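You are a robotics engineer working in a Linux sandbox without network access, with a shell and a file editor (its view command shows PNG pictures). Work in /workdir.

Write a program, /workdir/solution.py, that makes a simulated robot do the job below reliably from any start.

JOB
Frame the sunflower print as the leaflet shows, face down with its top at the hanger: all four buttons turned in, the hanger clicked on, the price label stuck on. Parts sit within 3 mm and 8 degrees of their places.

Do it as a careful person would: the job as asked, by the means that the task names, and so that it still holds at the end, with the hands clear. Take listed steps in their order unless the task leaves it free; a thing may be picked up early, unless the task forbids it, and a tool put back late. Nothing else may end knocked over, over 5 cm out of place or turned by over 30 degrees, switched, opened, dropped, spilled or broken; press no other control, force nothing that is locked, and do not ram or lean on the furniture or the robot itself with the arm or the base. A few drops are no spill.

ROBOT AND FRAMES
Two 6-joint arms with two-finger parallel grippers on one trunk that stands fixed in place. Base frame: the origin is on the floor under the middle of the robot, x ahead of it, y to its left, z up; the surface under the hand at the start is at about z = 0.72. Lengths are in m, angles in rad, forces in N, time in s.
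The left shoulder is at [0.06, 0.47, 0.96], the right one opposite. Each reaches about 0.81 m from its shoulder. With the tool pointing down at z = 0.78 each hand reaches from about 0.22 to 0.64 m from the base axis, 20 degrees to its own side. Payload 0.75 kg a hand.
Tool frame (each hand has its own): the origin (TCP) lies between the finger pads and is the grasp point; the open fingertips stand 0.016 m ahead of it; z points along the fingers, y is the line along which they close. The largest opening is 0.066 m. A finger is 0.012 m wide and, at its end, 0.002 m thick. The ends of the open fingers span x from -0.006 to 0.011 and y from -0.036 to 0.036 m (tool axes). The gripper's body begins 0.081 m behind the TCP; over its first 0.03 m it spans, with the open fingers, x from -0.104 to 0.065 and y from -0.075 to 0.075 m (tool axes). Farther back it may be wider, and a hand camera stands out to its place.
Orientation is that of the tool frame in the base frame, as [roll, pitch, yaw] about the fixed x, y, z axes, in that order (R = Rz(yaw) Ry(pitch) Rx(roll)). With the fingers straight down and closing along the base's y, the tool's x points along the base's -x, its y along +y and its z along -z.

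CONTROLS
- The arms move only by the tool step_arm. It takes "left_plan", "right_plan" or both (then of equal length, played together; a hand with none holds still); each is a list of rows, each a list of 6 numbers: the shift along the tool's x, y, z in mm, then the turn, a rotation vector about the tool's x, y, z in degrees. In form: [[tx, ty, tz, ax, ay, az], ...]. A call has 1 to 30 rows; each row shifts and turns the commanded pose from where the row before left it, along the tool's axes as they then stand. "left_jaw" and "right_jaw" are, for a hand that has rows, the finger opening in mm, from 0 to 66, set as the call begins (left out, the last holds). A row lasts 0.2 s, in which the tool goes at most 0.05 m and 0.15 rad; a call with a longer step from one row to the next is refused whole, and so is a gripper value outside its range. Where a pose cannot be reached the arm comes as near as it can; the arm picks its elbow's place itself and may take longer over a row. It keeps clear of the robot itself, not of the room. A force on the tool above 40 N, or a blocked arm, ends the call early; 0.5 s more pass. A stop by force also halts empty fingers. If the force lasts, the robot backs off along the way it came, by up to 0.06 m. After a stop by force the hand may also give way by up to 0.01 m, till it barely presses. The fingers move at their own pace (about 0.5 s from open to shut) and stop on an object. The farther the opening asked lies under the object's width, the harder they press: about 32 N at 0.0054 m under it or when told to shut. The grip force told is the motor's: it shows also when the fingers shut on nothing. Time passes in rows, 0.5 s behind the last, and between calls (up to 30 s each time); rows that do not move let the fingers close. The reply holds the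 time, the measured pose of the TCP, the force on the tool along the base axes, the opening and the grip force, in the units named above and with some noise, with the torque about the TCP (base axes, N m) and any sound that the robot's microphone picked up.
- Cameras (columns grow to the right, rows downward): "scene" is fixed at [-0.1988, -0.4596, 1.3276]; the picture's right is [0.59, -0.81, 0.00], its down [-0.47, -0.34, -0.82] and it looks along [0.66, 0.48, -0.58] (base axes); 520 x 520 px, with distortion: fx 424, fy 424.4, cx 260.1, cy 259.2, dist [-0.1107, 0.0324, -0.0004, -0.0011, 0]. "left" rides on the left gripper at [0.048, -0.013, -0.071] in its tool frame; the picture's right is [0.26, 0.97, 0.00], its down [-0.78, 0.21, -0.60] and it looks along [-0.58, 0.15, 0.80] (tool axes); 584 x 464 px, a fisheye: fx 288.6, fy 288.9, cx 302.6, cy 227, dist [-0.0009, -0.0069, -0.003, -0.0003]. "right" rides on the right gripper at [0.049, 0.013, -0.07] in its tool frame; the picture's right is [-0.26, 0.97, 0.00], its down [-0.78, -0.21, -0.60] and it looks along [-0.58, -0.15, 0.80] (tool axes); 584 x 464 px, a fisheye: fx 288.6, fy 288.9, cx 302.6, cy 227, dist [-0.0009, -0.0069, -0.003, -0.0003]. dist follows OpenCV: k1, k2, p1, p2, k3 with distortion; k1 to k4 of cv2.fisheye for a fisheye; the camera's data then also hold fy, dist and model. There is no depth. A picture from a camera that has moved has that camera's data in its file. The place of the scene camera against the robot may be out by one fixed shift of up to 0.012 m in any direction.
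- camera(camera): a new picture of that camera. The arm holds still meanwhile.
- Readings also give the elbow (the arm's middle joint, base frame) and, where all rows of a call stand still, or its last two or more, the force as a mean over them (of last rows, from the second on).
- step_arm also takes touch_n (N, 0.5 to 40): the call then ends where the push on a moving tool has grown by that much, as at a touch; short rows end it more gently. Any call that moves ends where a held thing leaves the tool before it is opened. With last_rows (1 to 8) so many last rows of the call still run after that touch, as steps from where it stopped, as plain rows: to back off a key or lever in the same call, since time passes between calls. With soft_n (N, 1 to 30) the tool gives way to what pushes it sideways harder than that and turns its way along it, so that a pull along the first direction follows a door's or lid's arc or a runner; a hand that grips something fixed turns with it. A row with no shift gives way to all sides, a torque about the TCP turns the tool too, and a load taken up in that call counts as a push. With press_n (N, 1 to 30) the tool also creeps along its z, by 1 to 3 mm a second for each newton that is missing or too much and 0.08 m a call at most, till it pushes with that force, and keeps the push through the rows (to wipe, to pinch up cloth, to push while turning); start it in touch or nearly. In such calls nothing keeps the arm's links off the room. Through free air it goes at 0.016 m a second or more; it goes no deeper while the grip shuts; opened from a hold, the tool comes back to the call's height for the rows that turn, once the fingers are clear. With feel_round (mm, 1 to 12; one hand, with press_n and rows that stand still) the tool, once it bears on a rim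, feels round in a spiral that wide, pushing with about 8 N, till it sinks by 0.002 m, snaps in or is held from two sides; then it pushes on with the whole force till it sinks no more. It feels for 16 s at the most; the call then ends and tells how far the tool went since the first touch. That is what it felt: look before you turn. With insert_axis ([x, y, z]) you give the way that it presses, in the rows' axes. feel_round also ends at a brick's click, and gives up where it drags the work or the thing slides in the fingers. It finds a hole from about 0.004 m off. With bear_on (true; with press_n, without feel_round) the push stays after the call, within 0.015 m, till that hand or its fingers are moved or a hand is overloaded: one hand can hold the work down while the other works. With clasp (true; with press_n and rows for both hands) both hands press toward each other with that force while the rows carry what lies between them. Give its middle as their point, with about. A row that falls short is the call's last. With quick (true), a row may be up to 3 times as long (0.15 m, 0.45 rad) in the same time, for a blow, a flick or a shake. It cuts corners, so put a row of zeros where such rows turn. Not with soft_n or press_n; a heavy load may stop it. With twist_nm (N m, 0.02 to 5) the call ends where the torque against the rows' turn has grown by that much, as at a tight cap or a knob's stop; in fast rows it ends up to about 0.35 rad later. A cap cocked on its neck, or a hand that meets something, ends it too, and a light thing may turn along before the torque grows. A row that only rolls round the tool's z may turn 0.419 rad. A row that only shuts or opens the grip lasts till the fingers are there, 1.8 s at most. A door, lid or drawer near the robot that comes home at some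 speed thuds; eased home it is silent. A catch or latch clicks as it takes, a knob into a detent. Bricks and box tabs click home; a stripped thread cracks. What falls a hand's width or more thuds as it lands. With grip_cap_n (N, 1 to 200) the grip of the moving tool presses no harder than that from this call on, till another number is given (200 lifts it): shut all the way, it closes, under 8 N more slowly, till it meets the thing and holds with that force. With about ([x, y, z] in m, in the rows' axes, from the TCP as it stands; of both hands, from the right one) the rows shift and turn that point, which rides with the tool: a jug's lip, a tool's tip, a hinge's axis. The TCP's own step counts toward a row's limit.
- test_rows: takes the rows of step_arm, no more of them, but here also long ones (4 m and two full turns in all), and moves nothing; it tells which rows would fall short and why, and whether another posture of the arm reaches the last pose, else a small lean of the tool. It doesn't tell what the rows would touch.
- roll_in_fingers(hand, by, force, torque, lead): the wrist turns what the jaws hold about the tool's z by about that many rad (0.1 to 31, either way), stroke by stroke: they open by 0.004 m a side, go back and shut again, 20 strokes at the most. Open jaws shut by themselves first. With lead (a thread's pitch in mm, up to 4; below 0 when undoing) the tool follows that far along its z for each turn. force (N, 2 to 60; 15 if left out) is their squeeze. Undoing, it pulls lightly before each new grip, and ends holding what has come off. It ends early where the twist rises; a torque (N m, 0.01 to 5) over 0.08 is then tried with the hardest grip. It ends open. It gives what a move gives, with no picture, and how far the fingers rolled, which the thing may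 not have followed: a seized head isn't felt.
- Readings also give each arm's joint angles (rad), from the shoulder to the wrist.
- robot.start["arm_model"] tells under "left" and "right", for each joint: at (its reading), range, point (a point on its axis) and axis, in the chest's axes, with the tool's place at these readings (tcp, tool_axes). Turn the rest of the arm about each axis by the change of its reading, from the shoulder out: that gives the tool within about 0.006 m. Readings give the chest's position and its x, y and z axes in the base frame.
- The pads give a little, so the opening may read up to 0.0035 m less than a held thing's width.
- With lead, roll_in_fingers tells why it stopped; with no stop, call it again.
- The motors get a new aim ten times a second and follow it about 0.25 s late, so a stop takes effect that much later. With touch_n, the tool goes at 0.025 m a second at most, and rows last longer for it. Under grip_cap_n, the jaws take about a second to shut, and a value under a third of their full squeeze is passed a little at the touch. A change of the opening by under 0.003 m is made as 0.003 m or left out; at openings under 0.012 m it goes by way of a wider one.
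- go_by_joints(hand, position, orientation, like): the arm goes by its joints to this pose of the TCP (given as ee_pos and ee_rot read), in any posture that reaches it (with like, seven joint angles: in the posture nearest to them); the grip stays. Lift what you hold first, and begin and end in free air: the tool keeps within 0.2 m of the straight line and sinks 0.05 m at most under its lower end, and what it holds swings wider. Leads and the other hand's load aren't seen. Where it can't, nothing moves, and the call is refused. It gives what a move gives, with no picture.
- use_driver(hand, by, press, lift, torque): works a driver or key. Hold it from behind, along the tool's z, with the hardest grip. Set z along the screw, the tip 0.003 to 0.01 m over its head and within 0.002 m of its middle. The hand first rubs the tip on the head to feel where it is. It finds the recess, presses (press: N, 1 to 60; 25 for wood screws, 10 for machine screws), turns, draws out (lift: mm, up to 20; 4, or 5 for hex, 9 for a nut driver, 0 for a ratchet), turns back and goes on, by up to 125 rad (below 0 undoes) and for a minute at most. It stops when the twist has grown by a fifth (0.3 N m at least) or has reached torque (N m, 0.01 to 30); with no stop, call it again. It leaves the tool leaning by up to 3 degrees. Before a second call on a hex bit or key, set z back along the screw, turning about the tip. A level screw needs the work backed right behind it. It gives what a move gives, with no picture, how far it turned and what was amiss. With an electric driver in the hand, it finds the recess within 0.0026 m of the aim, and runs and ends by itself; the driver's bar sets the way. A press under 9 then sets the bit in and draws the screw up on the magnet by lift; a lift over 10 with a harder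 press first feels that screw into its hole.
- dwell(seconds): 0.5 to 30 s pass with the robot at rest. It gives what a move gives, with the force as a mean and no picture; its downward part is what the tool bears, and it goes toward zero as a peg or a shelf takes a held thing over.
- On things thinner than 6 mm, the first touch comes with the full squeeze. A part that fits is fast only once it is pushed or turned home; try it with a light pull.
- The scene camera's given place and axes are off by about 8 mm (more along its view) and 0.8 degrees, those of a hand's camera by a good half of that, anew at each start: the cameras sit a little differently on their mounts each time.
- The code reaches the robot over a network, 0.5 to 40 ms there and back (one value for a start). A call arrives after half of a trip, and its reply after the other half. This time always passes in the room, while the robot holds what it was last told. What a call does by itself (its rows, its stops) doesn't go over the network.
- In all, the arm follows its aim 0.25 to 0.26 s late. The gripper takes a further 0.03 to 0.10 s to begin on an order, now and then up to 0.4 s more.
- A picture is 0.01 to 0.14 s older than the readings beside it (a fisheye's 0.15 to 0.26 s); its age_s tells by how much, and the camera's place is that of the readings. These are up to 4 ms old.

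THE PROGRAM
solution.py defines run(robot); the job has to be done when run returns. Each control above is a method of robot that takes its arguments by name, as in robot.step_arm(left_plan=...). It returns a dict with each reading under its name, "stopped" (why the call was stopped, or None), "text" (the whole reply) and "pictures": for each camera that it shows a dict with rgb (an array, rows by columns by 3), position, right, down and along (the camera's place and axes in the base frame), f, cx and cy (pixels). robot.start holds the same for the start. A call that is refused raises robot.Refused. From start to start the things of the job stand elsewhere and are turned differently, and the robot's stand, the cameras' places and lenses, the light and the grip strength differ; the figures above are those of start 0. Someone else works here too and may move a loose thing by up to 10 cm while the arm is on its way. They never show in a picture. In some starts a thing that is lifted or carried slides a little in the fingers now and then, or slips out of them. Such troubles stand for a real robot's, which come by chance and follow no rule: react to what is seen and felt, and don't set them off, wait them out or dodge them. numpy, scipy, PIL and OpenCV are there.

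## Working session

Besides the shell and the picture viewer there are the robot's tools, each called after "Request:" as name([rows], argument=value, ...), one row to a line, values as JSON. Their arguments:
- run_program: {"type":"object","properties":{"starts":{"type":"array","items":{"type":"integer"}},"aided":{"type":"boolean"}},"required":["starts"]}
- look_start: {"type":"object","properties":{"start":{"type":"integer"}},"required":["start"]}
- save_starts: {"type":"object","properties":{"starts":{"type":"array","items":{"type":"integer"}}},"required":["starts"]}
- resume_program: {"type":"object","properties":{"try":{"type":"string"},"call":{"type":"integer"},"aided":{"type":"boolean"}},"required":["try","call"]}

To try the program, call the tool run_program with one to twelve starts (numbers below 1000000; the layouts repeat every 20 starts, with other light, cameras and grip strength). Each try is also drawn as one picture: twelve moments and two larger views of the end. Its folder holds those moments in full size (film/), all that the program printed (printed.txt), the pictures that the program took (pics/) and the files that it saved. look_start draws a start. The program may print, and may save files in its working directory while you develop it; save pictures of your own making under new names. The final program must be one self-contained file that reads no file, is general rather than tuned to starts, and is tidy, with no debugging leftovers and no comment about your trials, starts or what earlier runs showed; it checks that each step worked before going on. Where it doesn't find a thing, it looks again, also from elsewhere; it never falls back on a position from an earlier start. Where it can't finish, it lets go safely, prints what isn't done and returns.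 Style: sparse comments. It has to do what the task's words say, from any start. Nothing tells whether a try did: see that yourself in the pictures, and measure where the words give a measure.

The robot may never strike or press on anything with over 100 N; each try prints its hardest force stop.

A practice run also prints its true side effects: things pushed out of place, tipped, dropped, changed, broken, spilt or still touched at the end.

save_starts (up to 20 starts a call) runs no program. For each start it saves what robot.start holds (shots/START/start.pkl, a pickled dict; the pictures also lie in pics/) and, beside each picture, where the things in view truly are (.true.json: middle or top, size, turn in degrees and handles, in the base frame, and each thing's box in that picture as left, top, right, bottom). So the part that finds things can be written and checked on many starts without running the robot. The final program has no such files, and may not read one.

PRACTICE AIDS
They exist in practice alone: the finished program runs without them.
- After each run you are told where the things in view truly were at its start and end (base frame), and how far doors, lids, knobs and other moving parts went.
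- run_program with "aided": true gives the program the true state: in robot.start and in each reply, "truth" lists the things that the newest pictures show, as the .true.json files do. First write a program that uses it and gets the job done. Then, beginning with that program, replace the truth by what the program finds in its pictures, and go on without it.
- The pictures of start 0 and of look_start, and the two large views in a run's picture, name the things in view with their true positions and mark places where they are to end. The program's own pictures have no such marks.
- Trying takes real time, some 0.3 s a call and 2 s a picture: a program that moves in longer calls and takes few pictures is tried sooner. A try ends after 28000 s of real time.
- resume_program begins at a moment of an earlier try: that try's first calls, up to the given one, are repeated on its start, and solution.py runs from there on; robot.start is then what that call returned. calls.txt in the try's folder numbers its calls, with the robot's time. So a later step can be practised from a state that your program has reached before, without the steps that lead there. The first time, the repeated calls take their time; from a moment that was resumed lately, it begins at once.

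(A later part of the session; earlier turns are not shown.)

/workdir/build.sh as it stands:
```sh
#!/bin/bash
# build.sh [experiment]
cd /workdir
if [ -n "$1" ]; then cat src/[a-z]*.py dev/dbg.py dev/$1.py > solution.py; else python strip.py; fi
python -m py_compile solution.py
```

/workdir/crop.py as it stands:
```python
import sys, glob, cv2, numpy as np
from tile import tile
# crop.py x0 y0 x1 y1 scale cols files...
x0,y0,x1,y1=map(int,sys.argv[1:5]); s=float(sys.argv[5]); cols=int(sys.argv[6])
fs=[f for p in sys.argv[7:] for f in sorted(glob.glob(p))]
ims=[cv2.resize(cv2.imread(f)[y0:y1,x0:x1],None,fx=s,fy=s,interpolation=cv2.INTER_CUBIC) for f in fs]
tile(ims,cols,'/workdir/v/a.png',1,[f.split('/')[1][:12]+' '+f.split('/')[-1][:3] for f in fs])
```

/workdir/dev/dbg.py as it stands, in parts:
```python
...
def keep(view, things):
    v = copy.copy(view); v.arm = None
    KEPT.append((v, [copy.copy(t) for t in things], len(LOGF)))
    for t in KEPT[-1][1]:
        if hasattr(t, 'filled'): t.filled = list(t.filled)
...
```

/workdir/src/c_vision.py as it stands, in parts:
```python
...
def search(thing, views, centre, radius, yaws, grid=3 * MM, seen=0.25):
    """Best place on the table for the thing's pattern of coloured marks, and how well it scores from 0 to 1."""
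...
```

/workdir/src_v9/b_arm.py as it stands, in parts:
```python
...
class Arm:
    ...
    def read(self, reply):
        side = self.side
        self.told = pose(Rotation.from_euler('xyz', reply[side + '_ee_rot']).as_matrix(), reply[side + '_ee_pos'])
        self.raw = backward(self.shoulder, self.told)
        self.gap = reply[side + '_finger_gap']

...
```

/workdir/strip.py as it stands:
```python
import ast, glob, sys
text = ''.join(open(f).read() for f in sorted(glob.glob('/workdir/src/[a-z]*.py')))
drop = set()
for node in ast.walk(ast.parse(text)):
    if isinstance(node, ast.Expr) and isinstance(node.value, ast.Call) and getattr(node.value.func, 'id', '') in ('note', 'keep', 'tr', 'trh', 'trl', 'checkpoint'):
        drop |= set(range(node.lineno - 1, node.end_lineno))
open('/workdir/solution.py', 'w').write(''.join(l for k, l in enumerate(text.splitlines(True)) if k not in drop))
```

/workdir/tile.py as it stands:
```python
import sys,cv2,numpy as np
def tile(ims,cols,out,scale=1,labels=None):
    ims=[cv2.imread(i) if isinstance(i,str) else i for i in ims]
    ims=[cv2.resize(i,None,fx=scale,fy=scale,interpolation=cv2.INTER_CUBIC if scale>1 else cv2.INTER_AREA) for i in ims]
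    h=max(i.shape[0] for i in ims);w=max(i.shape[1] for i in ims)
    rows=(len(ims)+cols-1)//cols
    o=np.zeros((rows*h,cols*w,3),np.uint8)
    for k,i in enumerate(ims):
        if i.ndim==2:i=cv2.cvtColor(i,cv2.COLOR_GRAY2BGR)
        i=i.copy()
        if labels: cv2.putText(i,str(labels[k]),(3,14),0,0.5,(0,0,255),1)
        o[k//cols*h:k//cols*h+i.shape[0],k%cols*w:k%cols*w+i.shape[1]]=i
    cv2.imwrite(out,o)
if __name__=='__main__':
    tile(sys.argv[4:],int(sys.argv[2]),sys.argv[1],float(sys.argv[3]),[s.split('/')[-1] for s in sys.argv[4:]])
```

```bash
cd /workdir && grep "coax\|true in\|TROUB\|END" runs/125_start275/notes.txt | sed 's/\[[0-9. ]*\] xy/xy/' | cut -c1-120 | head -40
```

```text
[187 638s]   true in frame backing board [-8. 25. 23.] 5.000 7 [0.732, 0.755] [0.409, -0.002, 0.728] -90.000
[200 668s] coax [-1. -0. -0.] 64.245 False [-55.433    0.3801  21.8455] [-52.5504  -0.      17.8811]
[206 687s]   true in frame backing board [ 3. 22. 22.] -3.000 7 [0.732, 0.753] [0.407, -0.005, 0.728] -90.000
[218 714s] coax [0. 1. 0.] 100.276 True [ 0.8419 83.2577 21.4371] [-0.     79.8554 17.75  ]
[223 728s]   true in frame backing board [ 3.   0.1 16. ] 0.000 2 [0.732, 0.739] [0.406, -0.006, 0.728] -91.000
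[229 750s] coax [1. 0. 0.] 55.361 True [54.5629  0.1903 18.122 ] [53.679  0.    16.5  ]
[235 768s]   true in frame backing board [ 1.  1. 13.] 1.000 0 [0.732, 0.735] [0.406, -0.005, 0.728] -91.000
[241 788s] END
```

```bash
cd /workdir && ./build.sh && python lint.py && cp solution.py cand5.py && ./build.sh full
```

```text
undefined []
unused local let_down sheet 1489
unused arg shade eye
unused arg edges eye
unused arg shade eye
longest 124 0
```

Request:
run_program(starts=[282,283,284,285,286,287,288,289,290,291,294,295], aided=true)

```text
start 282: the program ran to its end; ended at 1265 s after 554 calls; force stops 0; side effects: none; picture: runs/126_start282/film.png
truly, at the start (base frame, m): picture frame middle [0.43, -0.023, 0.728], turned -78.0 degrees; glass pane middle [0.439, 0.343, 0.802], turned -82.0 degrees; window mat middle [0.5, -0.309, 0.802], turned -88.0 degrees; sunflower print middle [0.567, 0.312, 0.802], turned -60.0 degrees; backing board middle [0.592, -0.295, 0.802], turned -85.0 degrees; price label middle [0.321, -0.341, 0.795], turned -110.0 degrees; picture hanger middle [0.301, 0.182, 0.725], turned 14.0 degrees; left turn button middle [0.42, 0.037, 0.741], turned to 0.0 degrees (shut 0.0, open 90.0); bottom turn button middle [0.51, 0.014, 0.741], turned to 0.0 degrees (shut 0.0, open 90.0); right turn button middle [0.441, -0.083, 0.741], turned to 0.0 degrees (shut 0.0, open 90.0); label feeder middle [0.364, -0.357, 0.757], turned -110.0 degrees; top turn button middle [0.357, -0.091, 0.741], turned to 0.0 degrees (shut 0.0, open 90.0); hanger block middle [0.34, 0.29, 0.729], turned -90.0 degrees; sheet holder middle [0.498, -0.309, 0.731], turned -88.0 degrees; sheet holder middle [0.44, 0.344, 0.731],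 turned -82.0 degrees; sheet holder middle [0.592, -0.295, 0.731], turned -85.0 degrees
truly, at the end (base frame, m): picture frame middle [0.475, -0.005, 0.728], turned -90.0 degrees; sunflower print middle [0.475, -0.005, 0.731], turned -90.0 degrees; backing board middle [0.476, -0.006, 0.733], turned -90.0 degrees; price label middle [0.474, -0.006, 0.735], turned -90.0 degrees; picture hanger middle [0.384, -0.005, 0.738], turned 90.0 degrees; label feeder middle [0.364, -0.357, 0.757], turned -110.0 degrees; hanger block middle [0.34, 0.29, 0.729], turned -90.0 degrees; sheet holder middle [0.439, 0.344, 0.731], turned -80.0 degrees; sheet holder middle [0.495, -0.309, 0.731], turned -89.0 degrees; sheet holder middle [0.568, 0.313, 0.731], turned -60.0 degrees; sheet holder middle [0.592, -0.295, 0.731], turned -84.0 degrees; top turn button middle [0.399, -0.047, 0.741], turned to 90.0 degrees (shut 0.0, open 90.0); right turn button middle [0.463, -0.056, 0.741], turned to 90.0 degrees (shut 0.0, open 90.0)
truly, parts that move: left turn button turns from 0 (shut) to 90 (open) degrees: 0 at the start, 0 to 90 on the way, 90 at the end; bottom turn button turns from 0 (shut) to 90 (open) degrees: 0 at the start, 0 to 90 on the way, 90 at the end; right turn button turns from 0 (shut) to 90 (open) degrees: 0 at the start, 0 to 90 on the way, 90 at the end; top turn button turns from 0 (shut) to 90 (open) degrees: 0 at the start, 0 to 90 on the way, 90 at the end
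The print is framed.

start 283: the program ran to its end; ended at 1163 s after 524 calls; force stops 0; side effects: none; picture: runs/126_start283/film.png
truly, at the start (base frame, m): picture frame middle [0.437, 0.022, 0.728], turned -121.0 degrees; glass pane middle [0.461, 0.318, 0.802], turned -76.0 degrees; window mat middle [0.485, -0.331, 0.802], turned -99.0 degrees; sunflower print middle [0.61, 0.33, 0.802], turned -85.0 degrees; backing board middle [0.601, -0.265, 0.802], turned -89.0 degrees; price label middle [0.316, -0.295, 0.795], turned -93.0 degrees; picture hanger middle [0.308, 0.197, 0.725], turned -143.0 degrees; top turn button middle [0.337, 0.023, 0.741], turned to 0.0 degrees (shut 0.0, open 90.0); right turn button middle [0.404, -0.028, 0.741], turned to 0.0 degrees (shut 0.0, open 90.0); left turn button middle [0.47, 0.073, 0.741], turned to 0.0 degrees (shut 0.0, open 90.0); label feeder middle [0.361, -0.297, 0.757], turned -93.0 degrees; bottom turn button middle [0.521, -0.005, 0.741], turned to 0.0 degrees (shut 0.0, open 90.0); hanger block middle [0.34, 0.29, 0.729], turned -90.0 degrees; sheet holder middle [0.483, -0.331, 0.731], turned -99.0 degrees; sheet holder middle [0.462, 0.318, 0.731], turned -76.0 degrees; sheet holder middle [0.601, -0.265, 0.731], turned -89.0 degrees
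truly, at the end (base frame, m): picture frame middle [0.475, -0.014, 0.728], turned -91.0 degrees; sunflower print middle [0.475, -0.013, 0.731], turned -91.0 degrees; backing board middle [0.476, -0.013, 0.733], turned -91.0 degrees; price label middle [0.478, -0.013, 0.735], turned -92.0 degrees; picture hanger middle [0.384, -0.011, 0.738], turned 89.0 degrees; label feeder middle [0.361, -0.297, 0.757], turned -93.0 degrees; hanger block middle [0.34, 0.29, 0.729], turned -90.0 degrees; sheet holder middle [0.462, 0.318, 0.731], turned -75.0 degrees; sheet holder middle [0.484, -0.331, 0.731], turned -100.0 degrees; sheet holder middle [0.612, 0.33, 0.731], turned -85.0 degrees; sheet holder middle [0.599, -0.266, 0.731], turned -89.0 degrees; top turn button middle [0.399, -0.054, 0.741], turned to 90.0 degrees (shut 0.0, open 90.0); right turn button middle [0.462, -0.064, 0.741], turned to 90.0 degrees (shut 0.0, open 90.0)
truly, parts that move: top turn button turns from 0 (shut) to 90 (open) degrees: 0 at the start, 0 to 90 on the way, 90 at the end; right turn button turns from 0 (shut) to 90 (open) degrees: 0 at the start, 0 to 90 on the way, 90 at the end; left turn button turns from 0 (shut) to 90 (open) degrees: 0 at the start, 0 to 90 on the way, 90 at the end; bottom turn button turns from 0 (shut) to 90 (open) degrees: 0 at the start, 0 to 90 on the way, 90 at the end
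Trying again, since the hanger is no longer where it was.
The print is framed.

start 284: the program ran to its end; ended at 1184 s after 511 calls; force stops 0; side effects: none; picture: runs/126_start284/film.png
truly, at the start (base frame, m): picture frame middle [0.395, 0.07, 0.728], turned -77.0 degrees; glass pane middle [0.434, 0.318, 0.802], turned -71.0 degrees; window mat middle [0.536, -0.281, 0.802], turned -61.0 degrees; sunflower print middle [0.587, 0.333, 0.802], turned -126.0 degrees; backing board middle [0.657, -0.332, 0.802], turned -83.0 degrees; price label middle [0.318, -0.276, 0.795], turned -122.0 degrees; picture hanger middle [0.306, 0.211, 0.725], turned -42.0 degrees; left turn button middle [0.383, 0.13, 0.741], turned to 0.0 degrees (shut 0.0, open 90.0); bottom turn button middle [0.474, 0.109, 0.741], turned to 0.0 degrees (shut 0.0, open 90.0); right turn button middle [0.406, 0.011, 0.741], turned to 0.0 degrees (shut 0.0, open 90.0); top turn button middle [0.322, 0.001, 0.741], turned to 0.0 degrees (shut 0.0, open 90.0); hanger block middle [0.34, 0.29, 0.729], turned -90.0 degrees; sheet holder middle [0.435, 0.319, 0.731], turned -71.0 degrees; sheet holder middle [0.589, 0.332, 0.731], turned -126.0 degrees; framing leaflet middle [0.739, -0.012, 0.853], turned -82.0 degrees
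truly, at the end (base frame, m): picture frame middle [0.48, -0.012, 0.728], turned -90.0 degrees; sunflower print middle [0.48, -0.013, 0.731], turned -90.0 degrees; backing board middle [0.481, -0.012, 0.733], turned -90.0 degrees; price label middle [0.479, -0.011, 0.735], turned -91.0 degrees; picture hanger middle [0.389, -0.012, 0.738], turned 90.0 degrees; label feeder middle [0.357, -0.3, 0.757], turned -122.0 degrees; hanger block middle [0.34, 0.29, 0.729], turned -90.0 degrees; sheet holder middle [0.435, 0.319, 0.731], turned -71.0 degrees; sheet holder middle [0.535, -0.282, 0.731], turned -61.0 degrees; sheet holder middle [0.587, 0.333, 0.731], turned -126.0 degrees; sheet holder middle [0.634, -0.336, 0.731], turned -83.0 degrees; top turn button middle [0.404, -0.054, 0.741], turned to 90.0 degrees (shut 0.0, open 90.0); right turn button middle [0.468, -0.063, 0.741], turned to 90.0 degrees (shut 0.0, open 90.0)
truly, parts that move: left turn button turns from 0 (shut) to 90 (open) degrees: 0 at the start, 0 to 90 on the way, 90 at the end; bottom turn button turns from 0 (shut) to 90 (open) degrees: 0 at the start, 0 to 90 on the way, 90 at the end; right turn button turns from 0 (shut) to 90 (open) degrees: 0 at the start, 0 to 90 on the way, 90 at the end; top turn button turns from 0 (shut) to 90 (open) degrees: 0 at the start, 0 to 90 on the way, 90 at the end
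The print is framed.

start 285: the program ran to its end; ended at 1242 s after 554 calls; force stops 0; side effects: none; picture: runs/126_start285/film.png
truly, at the start (base frame, m): picture frame middle [0.422, 0.068, 0.728], turned -71.0 degrees; glass pane middle [0.436, 0.322, 0.802], turned -102.0 degrees; window mat middle [0.494, -0.331, 0.802], turned -90.0 degrees; sunflower print middle [0.547, 0.344, 0.802], turned -95.0 degrees; backing board middle [0.597, -0.37, 0.802], turned -108.0 degrees; price label middle [0.318, -0.303, 0.795], turned -124.0 degrees; picture hanger middle [0.264, 0.163, 0.725], turned 61.0 degrees; left turn button middle [0.405, 0.126, 0.741], turned to 0.0 degrees (shut 0.0, open 90.0); top turn button middle [0.357, -0.008, 0.741], turned to 0.0 degrees (shut 0.0, open 90.0); right turn button middle [0.439, 0.01, 0.741], turned to 0.0 degrees (shut 0.0, open 90.0); bottom turn button middle [0.497, 0.114, 0.741], turned to 0.0 degrees (shut 0.0, open 90.0); hanger block middle [0.34, 0.29, 0.729], turned -90.0 degrees; sheet holder middle [0.437, 0.322, 0.731], turned -102.0 degrees; sheet holder middle [0.549, 0.344, 0.731], turned -95.0 degrees
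truly, at the end (base frame, m): picture frame middle [0.485, -0.002, 0.728], turned -91.0 degrees; backing board middle [0.485, -0.002, 0.733], turned -91.0 degrees; price label middle [0.485, -0.002, 0.735], turned -91.0 degrees; picture hanger middle [0.393, -0.001, 0.738], turned 89.0 degrees; label feeder middle [0.356, -0.329, 0.757], turned -124.0 degrees; hanger block middle [0.34, 0.29, 0.729], turned -90.0 degrees; sheet holder middle [0.436, 0.322, 0.731], turned -102.0 degrees; sheet holder middle [0.493, -0.331, 0.731], turned -90.0 degrees; sheet holder middle [0.549, 0.344, 0.731], turned -96.0 degrees; sheet holder middle [0.597, -0.37, 0.731], turned -109.0 degrees; top turn button middle [0.409, -0.044, 0.741], turned to 90.0 degrees (shut 0.0, open 90.0); right turn button middle [0.473, -0.053, 0.741], turned to 90.0 degrees (shut 0.0, open 90.0)
truly, parts that move: left turn button turns from 0 (shut) to 90 (open) degrees: 0 at the start, 0 to 90 on the way, 90 at the end; top turn button turns from 0 (shut) to 90 (open) degrees: 0 at the start, 0 to 90 on the way, 90 at the end; right turn button turns from 0 (shut) to 90 (open) degrees: 0 at the start, 0 to 90 on the way, 90 at the end; bottom turn button turns from 0 (shut) to 90 (open) degrees: 0 at the start, 0 to 90 on the way, 90 at the end
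The print is framed.

start 286: the program ran to its end; ended at 1188 s after 523 calls; force stops 0; side effects: none; picture: runs/126_start286/film.png
truly, at the start (base frame, m): picture frame middle [0.445, -0.082, 0.728], turned -29.0 degrees; glass pane middle [0.371, 0.345, 0.802], turned -79.0 degrees; window mat middle [0.439, -0.308, 0.802], turned -93.0 degrees; sunflower print middle [0.579, 0.309, 0.802], turned -83.0 degrees; backing board middle [0.527, -0.296, 0.802], turned -91.0 degrees; price label middle [0.255, -0.284, 0.795], turned -92.0 degrees; picture hanger middle [0.394, 0.122, 0.725], turned -97.0 degrees; left turn button middle [0.393, -0.051, 0.741], turned to 0.0 degrees (shut 0.0, open 90.0); bottom turn button middle [0.469, 0.002, 0.741], turned to 0.0 degrees (shut 0.0, open 90.0); sheet holder middle [0.437, -0.308, 0.731], turned -93.0 degrees; label feeder middle [0.3, -0.286, 0.757], turned -92.0 degrees; sheet holder middle [0.527, -0.296, 0.731], turned -91.0 degrees; right turn button middle [0.497, -0.114, 0.741], turned to 0.0 degrees (shut 0.0, open 90.0); top turn button middle [0.449, -0.183, 0.741], turned to 0.0 degrees (shut 0.0, open 90.0); hanger block middle [0.29, 0.29, 0.729], turned -90.0 degrees; sheet holder middle [0.372, 0.345, 0.731], turned -79.0 degrees
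truly, at the end (base frame, m): picture frame middle [0.476, 0.003, 0.728], turned -89.0 degrees; backing board middle [0.476, 0.004, 0.733], turned -89.0 degrees; price label middle [0.476, 0.004, 0.735], turned -89.0 degrees; picture hanger middle [0.385, 0.002, 0.738], turned 91.0 degrees; label feeder middle [0.3, -0.286, 0.757], turned -92.0 degrees; sheet holder middle [0.374, 0.346, 0.731], turned -79.0 degrees; hanger block middle [0.29, 0.29, 0.729], turned -90.0 degrees; sheet holder middle [0.437, -0.308, 0.731], turned -93.0 degrees; sheet holder middle [0.527, -0.296, 0.731], turned -90.0 degrees; sheet holder middle [0.581, 0.31, 0.731], turned -82.0 degrees; top turn button middle [0.401, -0.039, 0.741], turned to 90.0 degrees (shut 0.0, open 90.0); right turn button middle [0.465, -0.047, 0.741], turned to 90.0 degrees (shut 0.0, open 90.0)
truly, parts that move: left turn button turns from 0 (shut) to 90 (open) degrees: 0 at the start, 0 to 90 on the way, 90 at the end; bottom turn button turns from 0 (shut) to 90 (open) degrees: 0 at the start, 0 to 90 on the way, 90 at the end; right turn button turns from 0 (shut) to 90 (open) degrees: 0 at the start, 0 to 90 on the way, 90 at the end; top turn button turns from 0 (shut) to 90 (open) degrees: 0 at the start, 0 to 90 on the way, 90 at the end
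The print is framed.

start 287: the program ran to its end; ended at 1243 s after 561 calls; force stops 0; side effects: none; picture: runs/126_start287/film.png
truly, at the start (base frame, m): picture frame middle [0.476, 0.002, 0.728], turned -82.0 degrees; glass pane middle [0.496, 0.304, 0.802], turned -83.0 degrees; window mat middle [0.516, -0.334, 0.802], turned -114.0 degrees; sunflower print middle [0.634, 0.315, 0.802], turned -107.0 degrees; backing board middle [0.732, -0.311, 0.802], turned -99.0 degrees; price label middle [0.31, -0.364, 0.795], turned -81.0 degrees; picture hanger middle [0.311, 0.279, 0.725], turned -180.0 degrees; top turn button middle [0.398, -0.061, 0.741], turned to 0.0 degrees (shut 0.0, open 90.0); label feeder middle [0.355, -0.357, 0.757], turned -81.0 degrees; right turn button middle [0.482, -0.058, 0.741], turned to 0.0 degrees (shut 0.0, open 90.0); left turn button middle [0.47, 0.062, 0.741], turned to 0.0 degrees (shut 0.0, open 90.0); hanger block middle [0.39, 0.24, 0.729], turned -90.0 degrees; sheet holder middle [0.515, -0.333, 0.731], turned -114.0 degrees; bottom turn button middle [0.558, 0.033, 0.741], turned to 0.0 degrees (shut 0.0, open 90.0); sheet holder middle [0.497, 0.304, 0.731], turned -83.0 degrees
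truly, at the end (base frame, m): picture frame middle [0.482, -0.002, 0.728], turned -89.0 degrees; sunflower print middle [0.481, -0.002, 0.731], turned -89.0 degrees; backing board middle [0.481, -0.003, 0.733], turned -89.0 degrees; price label middle [0.481, -0.002, 0.735], turned -88.0 degrees; picture hanger middle [0.39, -0.004, 0.738], turned 91.0 degrees; label feeder middle [0.355, -0.357, 0.757], turned -81.0 degrees; hanger block middle [0.39, 0.24, 0.729], turned -90.0 degrees; sheet holder middle [0.498, 0.305, 0.731], turned -83.0 degrees; sheet holder middle [0.516, -0.334, 0.731], turned -115.0 degrees; sheet holder middle [0.631, 0.315, 0.731], turned -107.0 degrees; top turn button middle [0.407, -0.046, 0.741], turned to 90.0 degrees (shut 0.0, open 90.0); right turn button middle [0.471, -0.053, 0.741], turned to 87.8 degrees (shut 0.0, open 90.0)
truly, parts that move: top turn button turns from 0 (shut) to 90 (open) degrees: 0 at the start, 0 to 90 on the way, 90 at the end; right turn button turns from 0 (shut) to 90 (open) degrees: 0 at the start, 0 to 87.8 on the way, 87.8 at the end; left turn button turns from 0 (shut) to 90 (open) degrees: 0 at the start, 0 to 90 on the way, 90 at the end; bottom turn button turns from 0 (shut) to 90 (open) degrees: 0 at the start, 0 to 90 on the way, 90 at the end
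The print is framed.

start 288: the program ran to its end; ended at 1187 s after 512 calls; force stops 0; side effects: none; picture: runs/126_start288/film.png
truly, at the start (base frame, m): picture frame middle [0.45, 0.025, 0.728], turned -52.0 degrees; glass pane middle [0.452, 0.32, 0.802], turned -80.0 degrees; window mat middle [0.464, -0.268, 0.802], turned -90.0 degrees; sunflower print middle [0.642, 0.24, 0.802], turned -101.0 degrees; backing board middle [0.585, -0.281, 0.802], turned -87.0 degrees; price label middle [0.297, -0.316, 0.795], turned -103.0 degrees; picture hanger middle [0.432, 0.187, 0.725], turned -12.0 degrees; left turn button middle [0.414, 0.074, 0.741], turned to 0.0 degrees (shut 0.0, open 90.0); bottom turn button middle [0.505, 0.093, 0.741], turned to 0.0 degrees (shut 0.0, open 90.0); right turn button middle [0.485, -0.024, 0.741], turned to 0.0 degrees (shut 0.0, open 90.0); top turn button middle [0.414, -0.069, 0.741], turned to 0.0 degrees (shut 0.0, open 90.0); hanger block middle [0.34, 0.29, 0.729], turned -90.0 degrees; sheet holder middle [0.453, 0.32, 0.731], turned -80.0 degrees; sheet holder middle [0.644, 0.24, 0.731], turned -101.0 degrees; framing leaflet middle [0.757, -0.057, 0.853], turned -90.0 degrees
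truly, at the end (base frame, m): picture frame middle [0.486, 0.0, 0.728], turned -89.0 degrees; sunflower print middle [0.486, 0.0, 0.731], turned -89.0 degrees; backing board middle [0.486, -0.001, 0.733], turned -89.0 degrees; price label middle [0.486, -0.001, 0.735], turned -89.0 degrees; picture hanger middle [0.395, -0.002, 0.738], turned 91.0 degrees; label feeder middle [0.341, -0.327, 0.757], turned -103.0 degrees; hanger block middle [0.34, 0.29, 0.729], turned -90.0 degrees; sheet holder middle [0.452, 0.32, 0.731], turned -80.0 degrees; sheet holder middle [0.461, -0.268, 0.731], turned -90.0 degrees; sheet holder middle [0.583, -0.281, 0.731], turned -86.0 degrees; top turn button middle [0.411, -0.044, 0.741], turned to 90.0 degrees (shut 0.0, open 90.0); sheet holder middle [0.61, 0.247, 0.731], turned -101.0 degrees; right turn button middle [0.475, -0.052, 0.741], turned to 90.0 degrees (shut 0.0, open 90.0)
truly, parts that move: left turn button turns from 0 (shut) to 90 (open) degrees: 0 at the start, 0 to 90 on the way, 90 at the end; bottom turn button turns from 0 (shut) to 90 (open) degrees: 0 at the start, 0 to 90 on the way, 90 at the end; right turn button turns from 0 (shut) to 90 (open) degrees: 0 at the start, 0 to 90 on the way, 90 at the end; top turn button turns from 0 (shut) to 90 (open) degrees: 0 at the start, 0 to 90 on the way, 90 at the end
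The print is framed.

start 289: the program ran to its end; ended at 1199 s after 505 calls; force stops 0; side effects: none; picture: runs/126_start289/film.png
truly, at the start (base frame, m): picture frame middle [0.379, -0.011, 0.728], turned -56.0 degrees; glass pane middle [0.441, 0.328, 0.802], turned -109.0 degrees; window mat middle [0.584, -0.29, 0.802], turned -83.0 degrees; sunflower print middle [0.581, 0.412, 0.802], turned -66.0 degrees; backing board middle [0.632, -0.136, 0.802], turned -102.0 degrees; price label middle [0.307, -0.269, 0.795], turned -114.0 degrees; picture hanger middle [0.283, 0.252, 0.725], turned -67.0 degrees; label feeder middle [0.349, -0.288, 0.757], turned -114.0 degrees; top turn button middle [0.337, -0.102, 0.741], turned to 0.0 degrees (shut 0.0, open 90.0); right turn button middle [0.411, -0.062, 0.741], turned to 0.0 degrees (shut 0.0, open 90.0); left turn button middle [0.347, 0.041, 0.741], turned to 0.0 degrees (shut 0.0, open 90.0); bottom turn button middle [0.439, 0.053, 0.741], turned to 0.0 degrees (shut 0.0, open 90.0); sheet holder middle [0.583, -0.29, 0.731], turned -83.0 degrees; sheet holder middle [0.632, -0.136, 0.731], turned -102.0 degrees; hanger block middle [0.34, 0.34, 0.729], turned -90.0 degrees; sheet holder middle [0.443, 0.327, 0.731], turned -109.0 degrees
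truly, at the end (base frame, m): picture frame middle [0.478, -0.001, 0.728], turned -90.0 degrees; sunflower print middle [0.477, -0.001, 0.731], turned -90.0 degrees; backing board middle [0.478, -0.001, 0.733], turned -90.0 degrees; price label middle [0.478, -0.002, 0.735], turned -90.0 degrees; picture hanger middle [0.386, -0.002, 0.738], turned 90.0 degrees; label feeder middle [0.349, -0.288, 0.757], turned -114.0 degrees; hanger block middle [0.34, 0.34, 0.729], turned -90.0 degrees; sheet holder middle [0.441, 0.328, 0.731], turned -109.0 degrees; sheet holder middle [0.583, 0.413, 0.731], turned -66.0 degrees; sheet holder middle [0.582, -0.29, 0.731], turned -82.0 degrees; top turn button middle [0.402, -0.044, 0.741], turned to 90.0 degrees (shut 0.0, open 90.0); right turn button middle [0.466, -0.052, 0.741], turned to 90.0 degrees (shut 0.0, open 90.0)
truly, parts that move: top turn button turns from 0 (shut) to 90 (open) degrees: 0 at the start, 0 to 90 on the way, 90 at the end; right turn button turns from 0 (shut) to 90 (open) degrees: 0 at the start, 0 to 90 on the way, 90 at the end; left turn button turns from 0 (shut) to 90 (open) degrees: 0 at the start, 0 to 90 on the way, 90 at the end; bottom turn button turns from 0 (shut) to 90 (open) degrees: 0 at the start, 0 to 89.2 on the way, 89.2 at the end
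The print is framed.

start 290: the simulator could not run this start; take another

start 291: the simulator could not run this start; take another

start 294: the program ran to its end; ended at 1310 s after 506 calls; force stops 0; side effects: none; picture: runs/126_start294/film.png
truly, at the start (base frame, m): picture frame middle [0.465, 0.079, 0.728], turned -122.0 degrees; glass pane middle [0.513, 0.316, 0.802], turned -81.0 degrees; window mat middle [0.535, -0.262, 0.802], turned -93.0 degrees; sunflower print middle [0.685, 0.36, 0.802], turned -79.0 degrees; backing board middle [0.716, -0.259, 0.802], turned -103.0 degrees; price label middle [0.35, -0.265, 0.795], turned -121.0 degrees; picture hanger middle [0.334, 0.242, 0.725], turned 89.0 degrees; top turn button middle [0.365, 0.081, 0.741], turned to 0.0 degrees (shut 0.0, open 90.0); right turn button middle [0.431, 0.029, 0.741], turned to 0.0 degrees (shut 0.0, open 90.0); left turn button middle [0.499, 0.13, 0.741], turned to 0.0 degrees (shut 0.0, open 90.0); hanger block middle [0.39, 0.34, 0.729], turned -90.0 degrees; bottom turn button middle [0.548, 0.051, 0.741], turned to 0.0 degrees (shut 0.0, open 90.0); sheet holder middle [0.515, 0.317, 0.731], turned -81.0 degrees
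truly, at the end (base frame, m): picture frame middle [0.479, -0.004, 0.728], turned -90.0 degrees; sunflower print middle [0.479, -0.004, 0.731], turned -90.0 degrees; backing board middle [0.479, -0.005, 0.733], turned -90.0 degrees; price label middle [0.479, -0.005, 0.735], turned -90.0 degrees; picture hanger middle [0.388, -0.003, 0.738], turned 90.0 degrees; label feeder middle [0.389, -0.288, 0.757], turned -121.0 degrees; sheet holder middle [0.514, 0.317, 0.731], turned -81.0 degrees; sheet holder middle [0.532, -0.262, 0.731], turned -93.0 degrees; top turn button middle [0.403, -0.046, 0.741], turned to 90.0 degrees (shut 0.0, open 90.0); right turn button middle [0.467, -0.055, 0.741], turned to 90.0 degrees (shut 0.0, open 90.0); sheet holder middle [0.661, 0.357, 0.731], turned -79.0 degrees
truly, parts that move: top turn button turns from 0 (shut) to 90 (open) degrees: 0 at the start, 0 to 90 on the way, 90 at the end; right turn button turns from 0 (shut) to 90 (open) degrees: 0 at the start, 0 to 90 on the way, 90 at the end; left turn button turns from 0 (shut) to 90 (open) degrees: 0 at the start, 0 to 90 on the way, 90 at the end; bottom turn button turns from 0 (shut) to 90 (open) degrees: 0 at the start, 0 to 90 on the way, 89.8 at the end
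The print is framed.

start 295: the simulator could not run this start; take another
```

```bash
cd /workdir; ls -d runs/126_*; ls runs/126_start290 runs/126_start295 2>&1 | head; cat > marg.py <<'E'
import re,sys,glob,collections
import numpy as np
M=collections.defaultdict(list); C=collections.Counter()
for run in sys.argv[1:]:
  for f in sorted(glob.glob('/workdir/runs/%s_start*/notes.txt'%run)):
    s=f.split('/')[-2].split('start')[1]; L=open(f).read().split('\n')
    for i,l in enumerate(L):
        m=re.match(r'\[(\d+) (\d+)s\]\s+(.*)',l)
        if not m: continue
        c,t=m.group(1),m.group(3); n=[float(x) for x in re.findall(r'-?\d+\.?\d*(?:e-?\d+)?',t)]; w=s+'@'+c
        if t.startswith('frame '): M['frame score .55'].append((n[0],w)); M['frame share .3'].append((max(n[1:4]),w))
        elif t.startswith('watch'):
            M['watch frame .65'].append((n[0],w)); nm=re.search(r'true in frame (\w+ \w+) \[([^\]]*)\]',L[i+1])
            if nm:
                M['watch '+nm.group(1)].append((n[1],w)); tr=np.array(nm.group(2).split(),float); e=np.array(n[8:11])-tr
                if 'hanger' not in nm.group(1) and 'label' not in nm.group(1): M['-watch err'].append((-round(np.linalg.norm(e),1),w))
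        elif t.startswith('inspect'): M['inspect .5'].append((min(n[:2]),w))
        elif t.startswith('find '): M['find .7'].append((max(n[:2]),w))
        elif t.startswith('button'): M['button score .4'].append((n[0],w)); M['button share .5'].append((n[1],w))
        elif t.startswith('hanger'): M['hanger score .4'].append((n[0],w)); M['hanger share .55'].append((max(n[1:3]),w))
        elif t.startswith('label miss'): M['label miss .6'].append((n[0],w)); C['label miss']+=1
        elif t.startswith('label') and 'gap' not in t: M['label score .5'].append((n[0],w)); M['label share .7'].append((n[1],w))
        elif t.startswith('fingers'): M['fingers .6'].append((n[0],w))
        elif t.startswith('holder') and 'way' in t: M['holder .3'].append((n[0],w))
        elif t.startswith('placed'): M['placed .4'].append((min(n[:2]),w))
        elif t.startswith('hung'): M['hung .3'].append((n[0],w))
        elif t.startswith('best'): M['best'].append((n[-1],w+' '+t[5:14]))
        elif t.startswith(('TROUBLE','CRASH','STOPPED','NOT ENT','SHORT','coax')): print(w,t[:110])
for k,v in M.items(): print(k,len(v),' '.join('%.2f(%s)'%x for x in sorted(v)[:4]))
print(C)
E
python marg.py 126; python meas.py 126
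```

```text
runs/126_start282
runs/126_start283
runs/126_start284
runs/126_start285
runs/126_start286
runs/126_start287
runs/126_start288
runs/126_start289
runs/126_start290
runs/126_start291
runs/126_start294
runs/126_start295
runs/126_start290:
entered0.pkl
entered1.pkl
entered2.pkl
entered3.pkl
hanger_taken.pkl
label_taken.pkl
notes.txt
pics
printed.txt
282@177 STOPPED stopped in row 6 (left hand): the held thing left the tool; the commanded pose is now the measured one
282@191 coax [-0. -1. -0.] 76.798 True [  1.0236 -79.3886  16.2664] [ -0.     -78.4277  16.    ]
282@250 STOPPED stopped in row 4 (right hand): the held thing left the tool; the commanded pose is now the measured on
283@165 STOPPED stopped in row 5 (left hand): the held thing left the tool; the commanded pose is now the measured one
283@220 STOPPED stopped in row 5 (right hand): the held thing left the tool; the commanded pose is now the measured on
283@310 TROUBLE set_hanger the hanger is no longer where it was 
284@161 STOPPED stopped in row 7 (left hand): the held thing left the tool; the commanded pose is now the measured one
284@179 coax [-0. -1. -0.] 76.631 True [  0.6421 -78.2392  18.4987] [  0.     -78.4277  16.    ]
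284@247 STOPPED stopped in row 2 (right hand): the held thing left the tool; the commanded pose is now the measured on
285@196 STOPPED stopped in row 4 (right hand): the held thing left the tool; the commanded pose is now the measured on
286@167 STOPPED stopped in row 4 (left hand): the held thing left the tool; the commanded pose is now the measured one
286@182 coax [-0. -1. -0.] 76.790 True [  0.2308 -79.8572  17.3137] [  0.     -78.4277  16.    ]
286@240 STOPPED stopped in row 4 (right hand): the held thing left the tool; the commanded pose is now the measured on
287@96 STOPPED stopped in row 4 (left hand): the held thing left the tool; the commanded pose is now the measured one
287@191 STOPPED stopped in row 5 (left hand): the held thing left the tool; the commanded pose is now the measured one
287@262 coax [-0. -1. -0.] 78.841 True [  0.9483 -78.917   17.1412] [ -0.    -78.604  16.   ]
288@181 STOPPED stopped in row 5 (left hand): the held thing left the tool; the commanded pose is now the measured one
288@232 STOPPED stopped in row 4 (right hand): the held thing left the tool; the commanded pose is now the measured on
289@165 STOPPED stopped in row 6 (left hand): the held thing left the tool; the commanded pose is now the measured one
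290@162 STOPPED stopped in row 4 (left hand): the held thing left the tool; the commanded pose is now the measured one
291@180 STOPPED stopped in row 4 (left hand): the held thing left the tool; the commanded pose is now the measured one
294@242 coax [-0. -1. -0.] 96.718 False [ -0.0977 -81.9447  15.9969] [ -0.     -81.5065  16.    ]
294@251 coax [-0. -1. -0.] 77.176 True [ -1.4618 -77.1548  16.4877] [ -0.    -78.604  15.   ]
295@166 STOPPED stopped in row 5 (left hand): the held thing left the tool; the commanded pose is now the measured one
295@214 STOPPED stopped in row 4 (right hand): the held thing left the tool; the commanded pose is now the measured on
fingers .6 24 0.76(294@31) 0.96(287@30) 0.97(291@14) 0.99(283@13)
best 493 0.06(285@502 spot to p) 0.07(286@456 spot to p) 0.07(287@494 spot to p) 0.08(288@444 spot to p)
frame score .55 306 0.66(285@207) 0.76(283@231) 0.78(294@271) 0.80(288@437)
frame share .3 306 0.32(289@264) 0.33(282@272) 0.34(286@269) 0.37(284@293)
find .7 53 64.00(282@105) 64.00(282@147) 64.00(282@212) 64.00(282@62)
watch frame .65 263 0.70(290@208) 0.71(290@77) 0.73(284@73) 0.74(284@70)
watch glass pane 48 0.94(289@69) 0.94(289@82) 0.96(289@74) 0.96(289@79)
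-watch err 192 -3.40(287@93) -3.10(287@217) -2.60(282@132) -2.40(290@115)
inspect .5 54 0.81(286@247) 0.81(290@216) 0.81(295@221) 0.84(289@128)
watch window mat 48 0.65(282@132) 0.72(282@124) 0.75(289@117) 0.76(286@114)
watch sunflower print 48 0.94(288@171) 0.95(289@148) 0.96(284@147) 0.96(289@151)
watch backing board 48 0.77(295@211) 0.79(283@217) 0.79(291@212) 0.81(288@229)
button score .4 133 0.78(284@508) 0.85(294@503) 0.85(283@521) 0.85(283@521)
button share .5 133 0.67(288@509) 0.67(294@503) 0.68(283@521) 0.68(284@508)
hanger score .4 32 0.00(283@310) 0.42(290@301) 0.58(282@336) 0.62(287@364)
hanger share .55 32 0.18(283@310) 0.68(289@339) 0.73(286@343) 0.74(283@336)
watch picture hanger 60 0.86(284@372) 0.88(285@359) 0.88(286@395) 0.89(284@376)
placed .4 12 0.84(283@401) 0.84(289@383) 0.86(284@398) 0.87(288@390)
label score .5 22 0.82(289@402) 0.84(287@452) 0.84(285@462) 0.84(287@455)
label share .7 22 0.98(287@452) 0.98(290@388) 0.99(287@455) 1.00(282@443)
watch price label 11 0.99(288@436) 1.00(282@471) 1.00(283@449) 1.00(284@441)
label miss .6 32 0.96(288@440) 0.98(285@489) 0.99(288@444) 1.00(282@475)
hung .3 18 1.00(282@551) 1.00(282@554) 1.00(283@521) 1.00(283@524)
holder .3 11 0.46(288@191) 0.70(291@230) 0.70(291@223) 0.73(289@230)
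Counter({'label miss': 32})
282 mean [ 1.  -0.8  0. ] off 1.3 [[1.12, -1.0, 0.91], [1.1, -0.68, 0.85], [0.92, -0.7, 0.92]]
283 mean [-0.9  2.1 -0.3] off 2.3 [[-1.05, 1.89, 0.86], [-0.71, 2.28, 0.94], [-0.96, 2.29, 0.9]]
284 mean [-1.2 -1.3 -0.8] off 1.8 [[-1.04, -1.62, 0.88], [-1.12, -1.16, 0.96], [-1.41, -1.2, 0.85]]
285 mean [-0.3 -0.4 -0. ] off 0.5 [[-0.19, -0.63, 0.92], [-0.32, -0.29, 0.97], [-0.39, -0.35, 0.94]]
286 mean [-0.6 -0.9  0.1] off 1.0 [[-0.34, -1.05, 0.9], [-0.6, -0.77, 0.94], [-0.75, -0.75, 0.94]]
287 mean [ 0.1 -0.8  0.7] off 0.8 [[0.12, -0.95, 0.94], [0.27, -0.75, 0.97], [0.06, -0.78, 0.99]]
288 mean [ 0.1 -0.4  0.3] off 0.4 [[0.12, -0.56, 0.91], [0.13, -0.3, 0.92], [0.02, -0.32, 0.99]]
289 mean [ 1.  -0.1 -0.1] off 1.0 [[1.21, -0.3, 0.9], [1.04, 0.09, 0.86], [0.85, -0.07, 0.98]]
290 mean [nan nan nan] off nan 
291 mean [nan nan nan] off nan 
294 mean [ 0.9 -0.1 -0. ] off 0.9 [[0.94, -0.26, 0.88], [0.96, 0.08, 0.99], [0.68, -0.02, 0.94]]
295 mean [-0.3 -1.2 -0.1] off 1.3 [[-0.46, -0.97, 0.75], [-0.34, -1.37, 0.78], [-0.15, -1.31, 0.66]]
```

```bash
cd /workdir && for s in 290 291 295; do echo "== $s"; ls -la --time-style=full-iso runs/126_start$s | awk '{print $5,$7,$9}' | grep -v "step\|entered" | cut -c1-50 | paste -sd' '; tail -n 6 runs/126_start$s/notes.txt | cut -c1-200; cat runs/126_start$s/printed.txt | tail -3; ls runs/126_start$s/pics | tail -1; done; ls -la --time-style=full-iso runs/126_start*/notes.txt | awk '{print $7,$9}'; free -m
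```

```text
== 290
   4096 01:55:11.561862553 . 12288 01:20:18.049762470 .. 20480 01:56:45.637867050 .link 26434 01:34:49.483519691 hanger_taken.pkl 27281 01:55:11.567225095 label_taken.pkl 21831 01:56:44.221866983 notes.txt 12288 01:56:45.629867050 pics 0 01:19:39.907241509 printed.txt 105395 01:19:39.384547160 solution.py
[424 998s] label miss 1.000 [-2.1874  0.1219] -0.738
[424 998s]   true in frame price label [-0.6  4.1 25. ] 0.000 0 [0.735, 0.754] [0.482, -0.004, 0.728] -84.000
[427 1012s]   moved price label [0.486, -0.003, 0.745] -84.0 -> [0.496, -0.001, 0.79] -84.0 tilt 50
[430 1021s] frame 0.835 [0.61, 0.59, 0.62] [482.0235   1.742  720.5367] -83.265
[431 1023s]   moved price label [0.496, -0.002, 0.79] -84.0 -> [0.492, -0.008, 0.774] -84.0 tilt 49
[432 1028s]   moved price label [0.492, -0.008, 0.774] -84.0 -> [0.481, -0.008, 0.745] -83.0 tilt 2
486_left.png
== 291
   4096 01:36:54.781810120 . 12288 01:20:18.049762470 .. 20480 01:37:03.405810532 .link 26436 01:35:20.083641739 hanger_taken.pkl 20226 01:36:55.093810135 notes.txt 12288 01:37:03.388716785 pics 0 01:19:39.709251484 printed.txt 105395 01:19:39.157340841 solution.py
[371 837s] slipped [ -0.5  -0.    3.2   0.  -57.9  -0. ]
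[371 837s] to seat [ -0.2   0.1   2.2 -24.8   1.9   3.1]
[376 845s] placed [0.87 0.98] [ -0.1  -0.1   0.9 -47.4  14.3  -3.7]
[376 845s]   true in frame picture hanger [  1.  -91.4  20. ] 180.000 0 [0.731, 0.748] [0.483, -0.005, 0.728] -85.000
[376 845s] dumped step18
[376 845s] best spot to press 0.455
428_right.png
== 295
   4096 01:56:32.869084534 . 12288 01:20:18.049762470 .. 20480 01:56:48.425867183 .link 26616 01:35:30.293806081 hanger_taken.pkl 27409 01:56:12.317976171 label_laid.pkl 27428 01:55:39.357863882 label_taken.pkl 22366 01:56:32.925866442 notes.txt 12288 01:56:48.161867171 pics 0 01:19:40.563932227 printed.txt 105395 01:19:40.037917344 solution.py
[426 990s] dumped label_laid
[430 997s] frame 0.929 [0.85, 0.85, 0.85] [482.2014  -5.7986 720.1931] -88.637
[430 997s] label miss 1.000 [-0.6711 -1.2662] -0.332
[430 997s]   true in frame price label [-1. -2. 15.] 0.000 0 [0.735, 0.735] [0.485, -0.008, 0.728] -89.000
[430 997s] dumped step20
[430 997s] best spot to press 0.079
483_right.png
02:12:08.061911148 runs/126_start282/notes.txt
02:09:02.173902261 runs/126_start283/notes.txt
02:10:08.241905420 runs/126_start284/notes.txt
02:13:15.261914360 runs/126_start285/notes.txt
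02:10:12.649905630 runs/126_start286/notes.txt
02:11:13.949908561 runs/126_start287/notes.txt
02:09:53.865904732 runs/126_start288/notes.txt
02:11:00.953907940 runs/126_start289/notes.txt
01:56:44.221866983 runs/126_start290/notes.txt
01:36:55.093810135 runs/126_start291/notes.txt
02:10:45.417907197 runs/126_start294/notes.txt
01:56:32.925866442 runs/126_start295/notes.txt
               total        used        free      shared  buff/cache   available
Mem:            3984         420        3053          13         771        3564
Swap:              0           0           0
```

```bash
cd /workdir && python - <<'E'
s=open('dev/dbg.py').read()
s=s.replace("    v = copy.copy(view); v.arm = None\n","    v = copy.copy(view); v.arm = None; v.rgb = np.clip(v.rgb.round(), 0, 255).astype(np.uint8)\n")
open('dev/dbg.py','w').write(s)
E
grep -h " watch \[" runs/126_*/notes.txt runs/092_*/notes.txt runs/122_*/notes.txt | sed 's/.*watch \[\([0-9.]*\) .*/\1/' | sort -n | awk '{a[NR]=$1} END{print NR, a[1],a[2],a[3],a[5],a[10],a[20],a[50],a[int(NR/2)]}'; grep -h "watch" runs/126_start290/notes.txt | cut -c1-60 | paste -sd' ' | sed 's/\[ *-\?[0-9.]* *-\?[0-9.]* *-\?[0-9.]* *-\?[0-9.]*[^[]*//g' | cut -c1-600; grep -A1 "^\[301 .*hanger\|^\[29[0-9] .*hanger" runs/126_start290/notes.txt | cut -c1-200;  grep -A1 "^\[30[0-9] .*hanger\|^\[310 .*hanger" runs/126_start283/notes.txt | cut -c1-200; ls runs/126_start290/pics | grep "^30[0-4]\|^0\?7[6-7]\|^20[7-8]" | grep png; python crop.py 0 0 584 464 0.8 3 runs/126_start290/pics/301_left.png runs/126_start290/pics/076_*.png runs/126_start290/pics/077_*.png runs/126_start290/pics/207_*.png runs/126_start290/pics/208_*.png runs/126_start289/pics/264_*.png
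```

```text
558 0.7 0.71 0.73 0.74 0.75 0.77 0.81 0.93

[301 726s] hanger 0.417 [0.93, 0.73] [0.2855 0.1724 0.7222] 175.363
[301 726s]   truth picture hanger {'centre': [0.283, 0.167, 0.725], 'yaw': 175.0, 'tilt': 90, 'foot_top_z': [0.72, 0.73]}
[304 738s] hanger 0.954 [0.74, 0.56] [0.2845 0.1702 0.7233] 176.045
[307 727s]   moved picture hanger [0.308, 0.197, 0.725] -143.0 -> [0.279, 0.259, 0.725] -162.0 tilt 90
[308 727s] hanger 0.788 [0.97, 0.66] [0.3118 0.2015 0.7236] -143.027
[308 727s]   truth picture hanger {'centre': [0.277, 0.263, 0.725], 'yaw': -164.0, 'tilt': 90, 'foot_top_z': [0.72, 0.73]}
[308 727s] best picture hanger 0.445
[310 731s] hanger 0.000 [0.09, 0.18] [0.3036 0.18   0.7253] 178.074
[310 731s]   truth picture hanger {'centre': [0.277, 0.263, 0.725], 'yaw': -164.0, 'tilt': 90, 'foot_top_z': [0.72, 0.73]}
[310 731s] TROUBLE set_hanger the hanger is no longer where it was 
[315 744s] frame 0.925 [0.99, 0.99, 0.99] [482.2404  -8.9835 720.5337] -90.602
077_left.png
301_right.png
```

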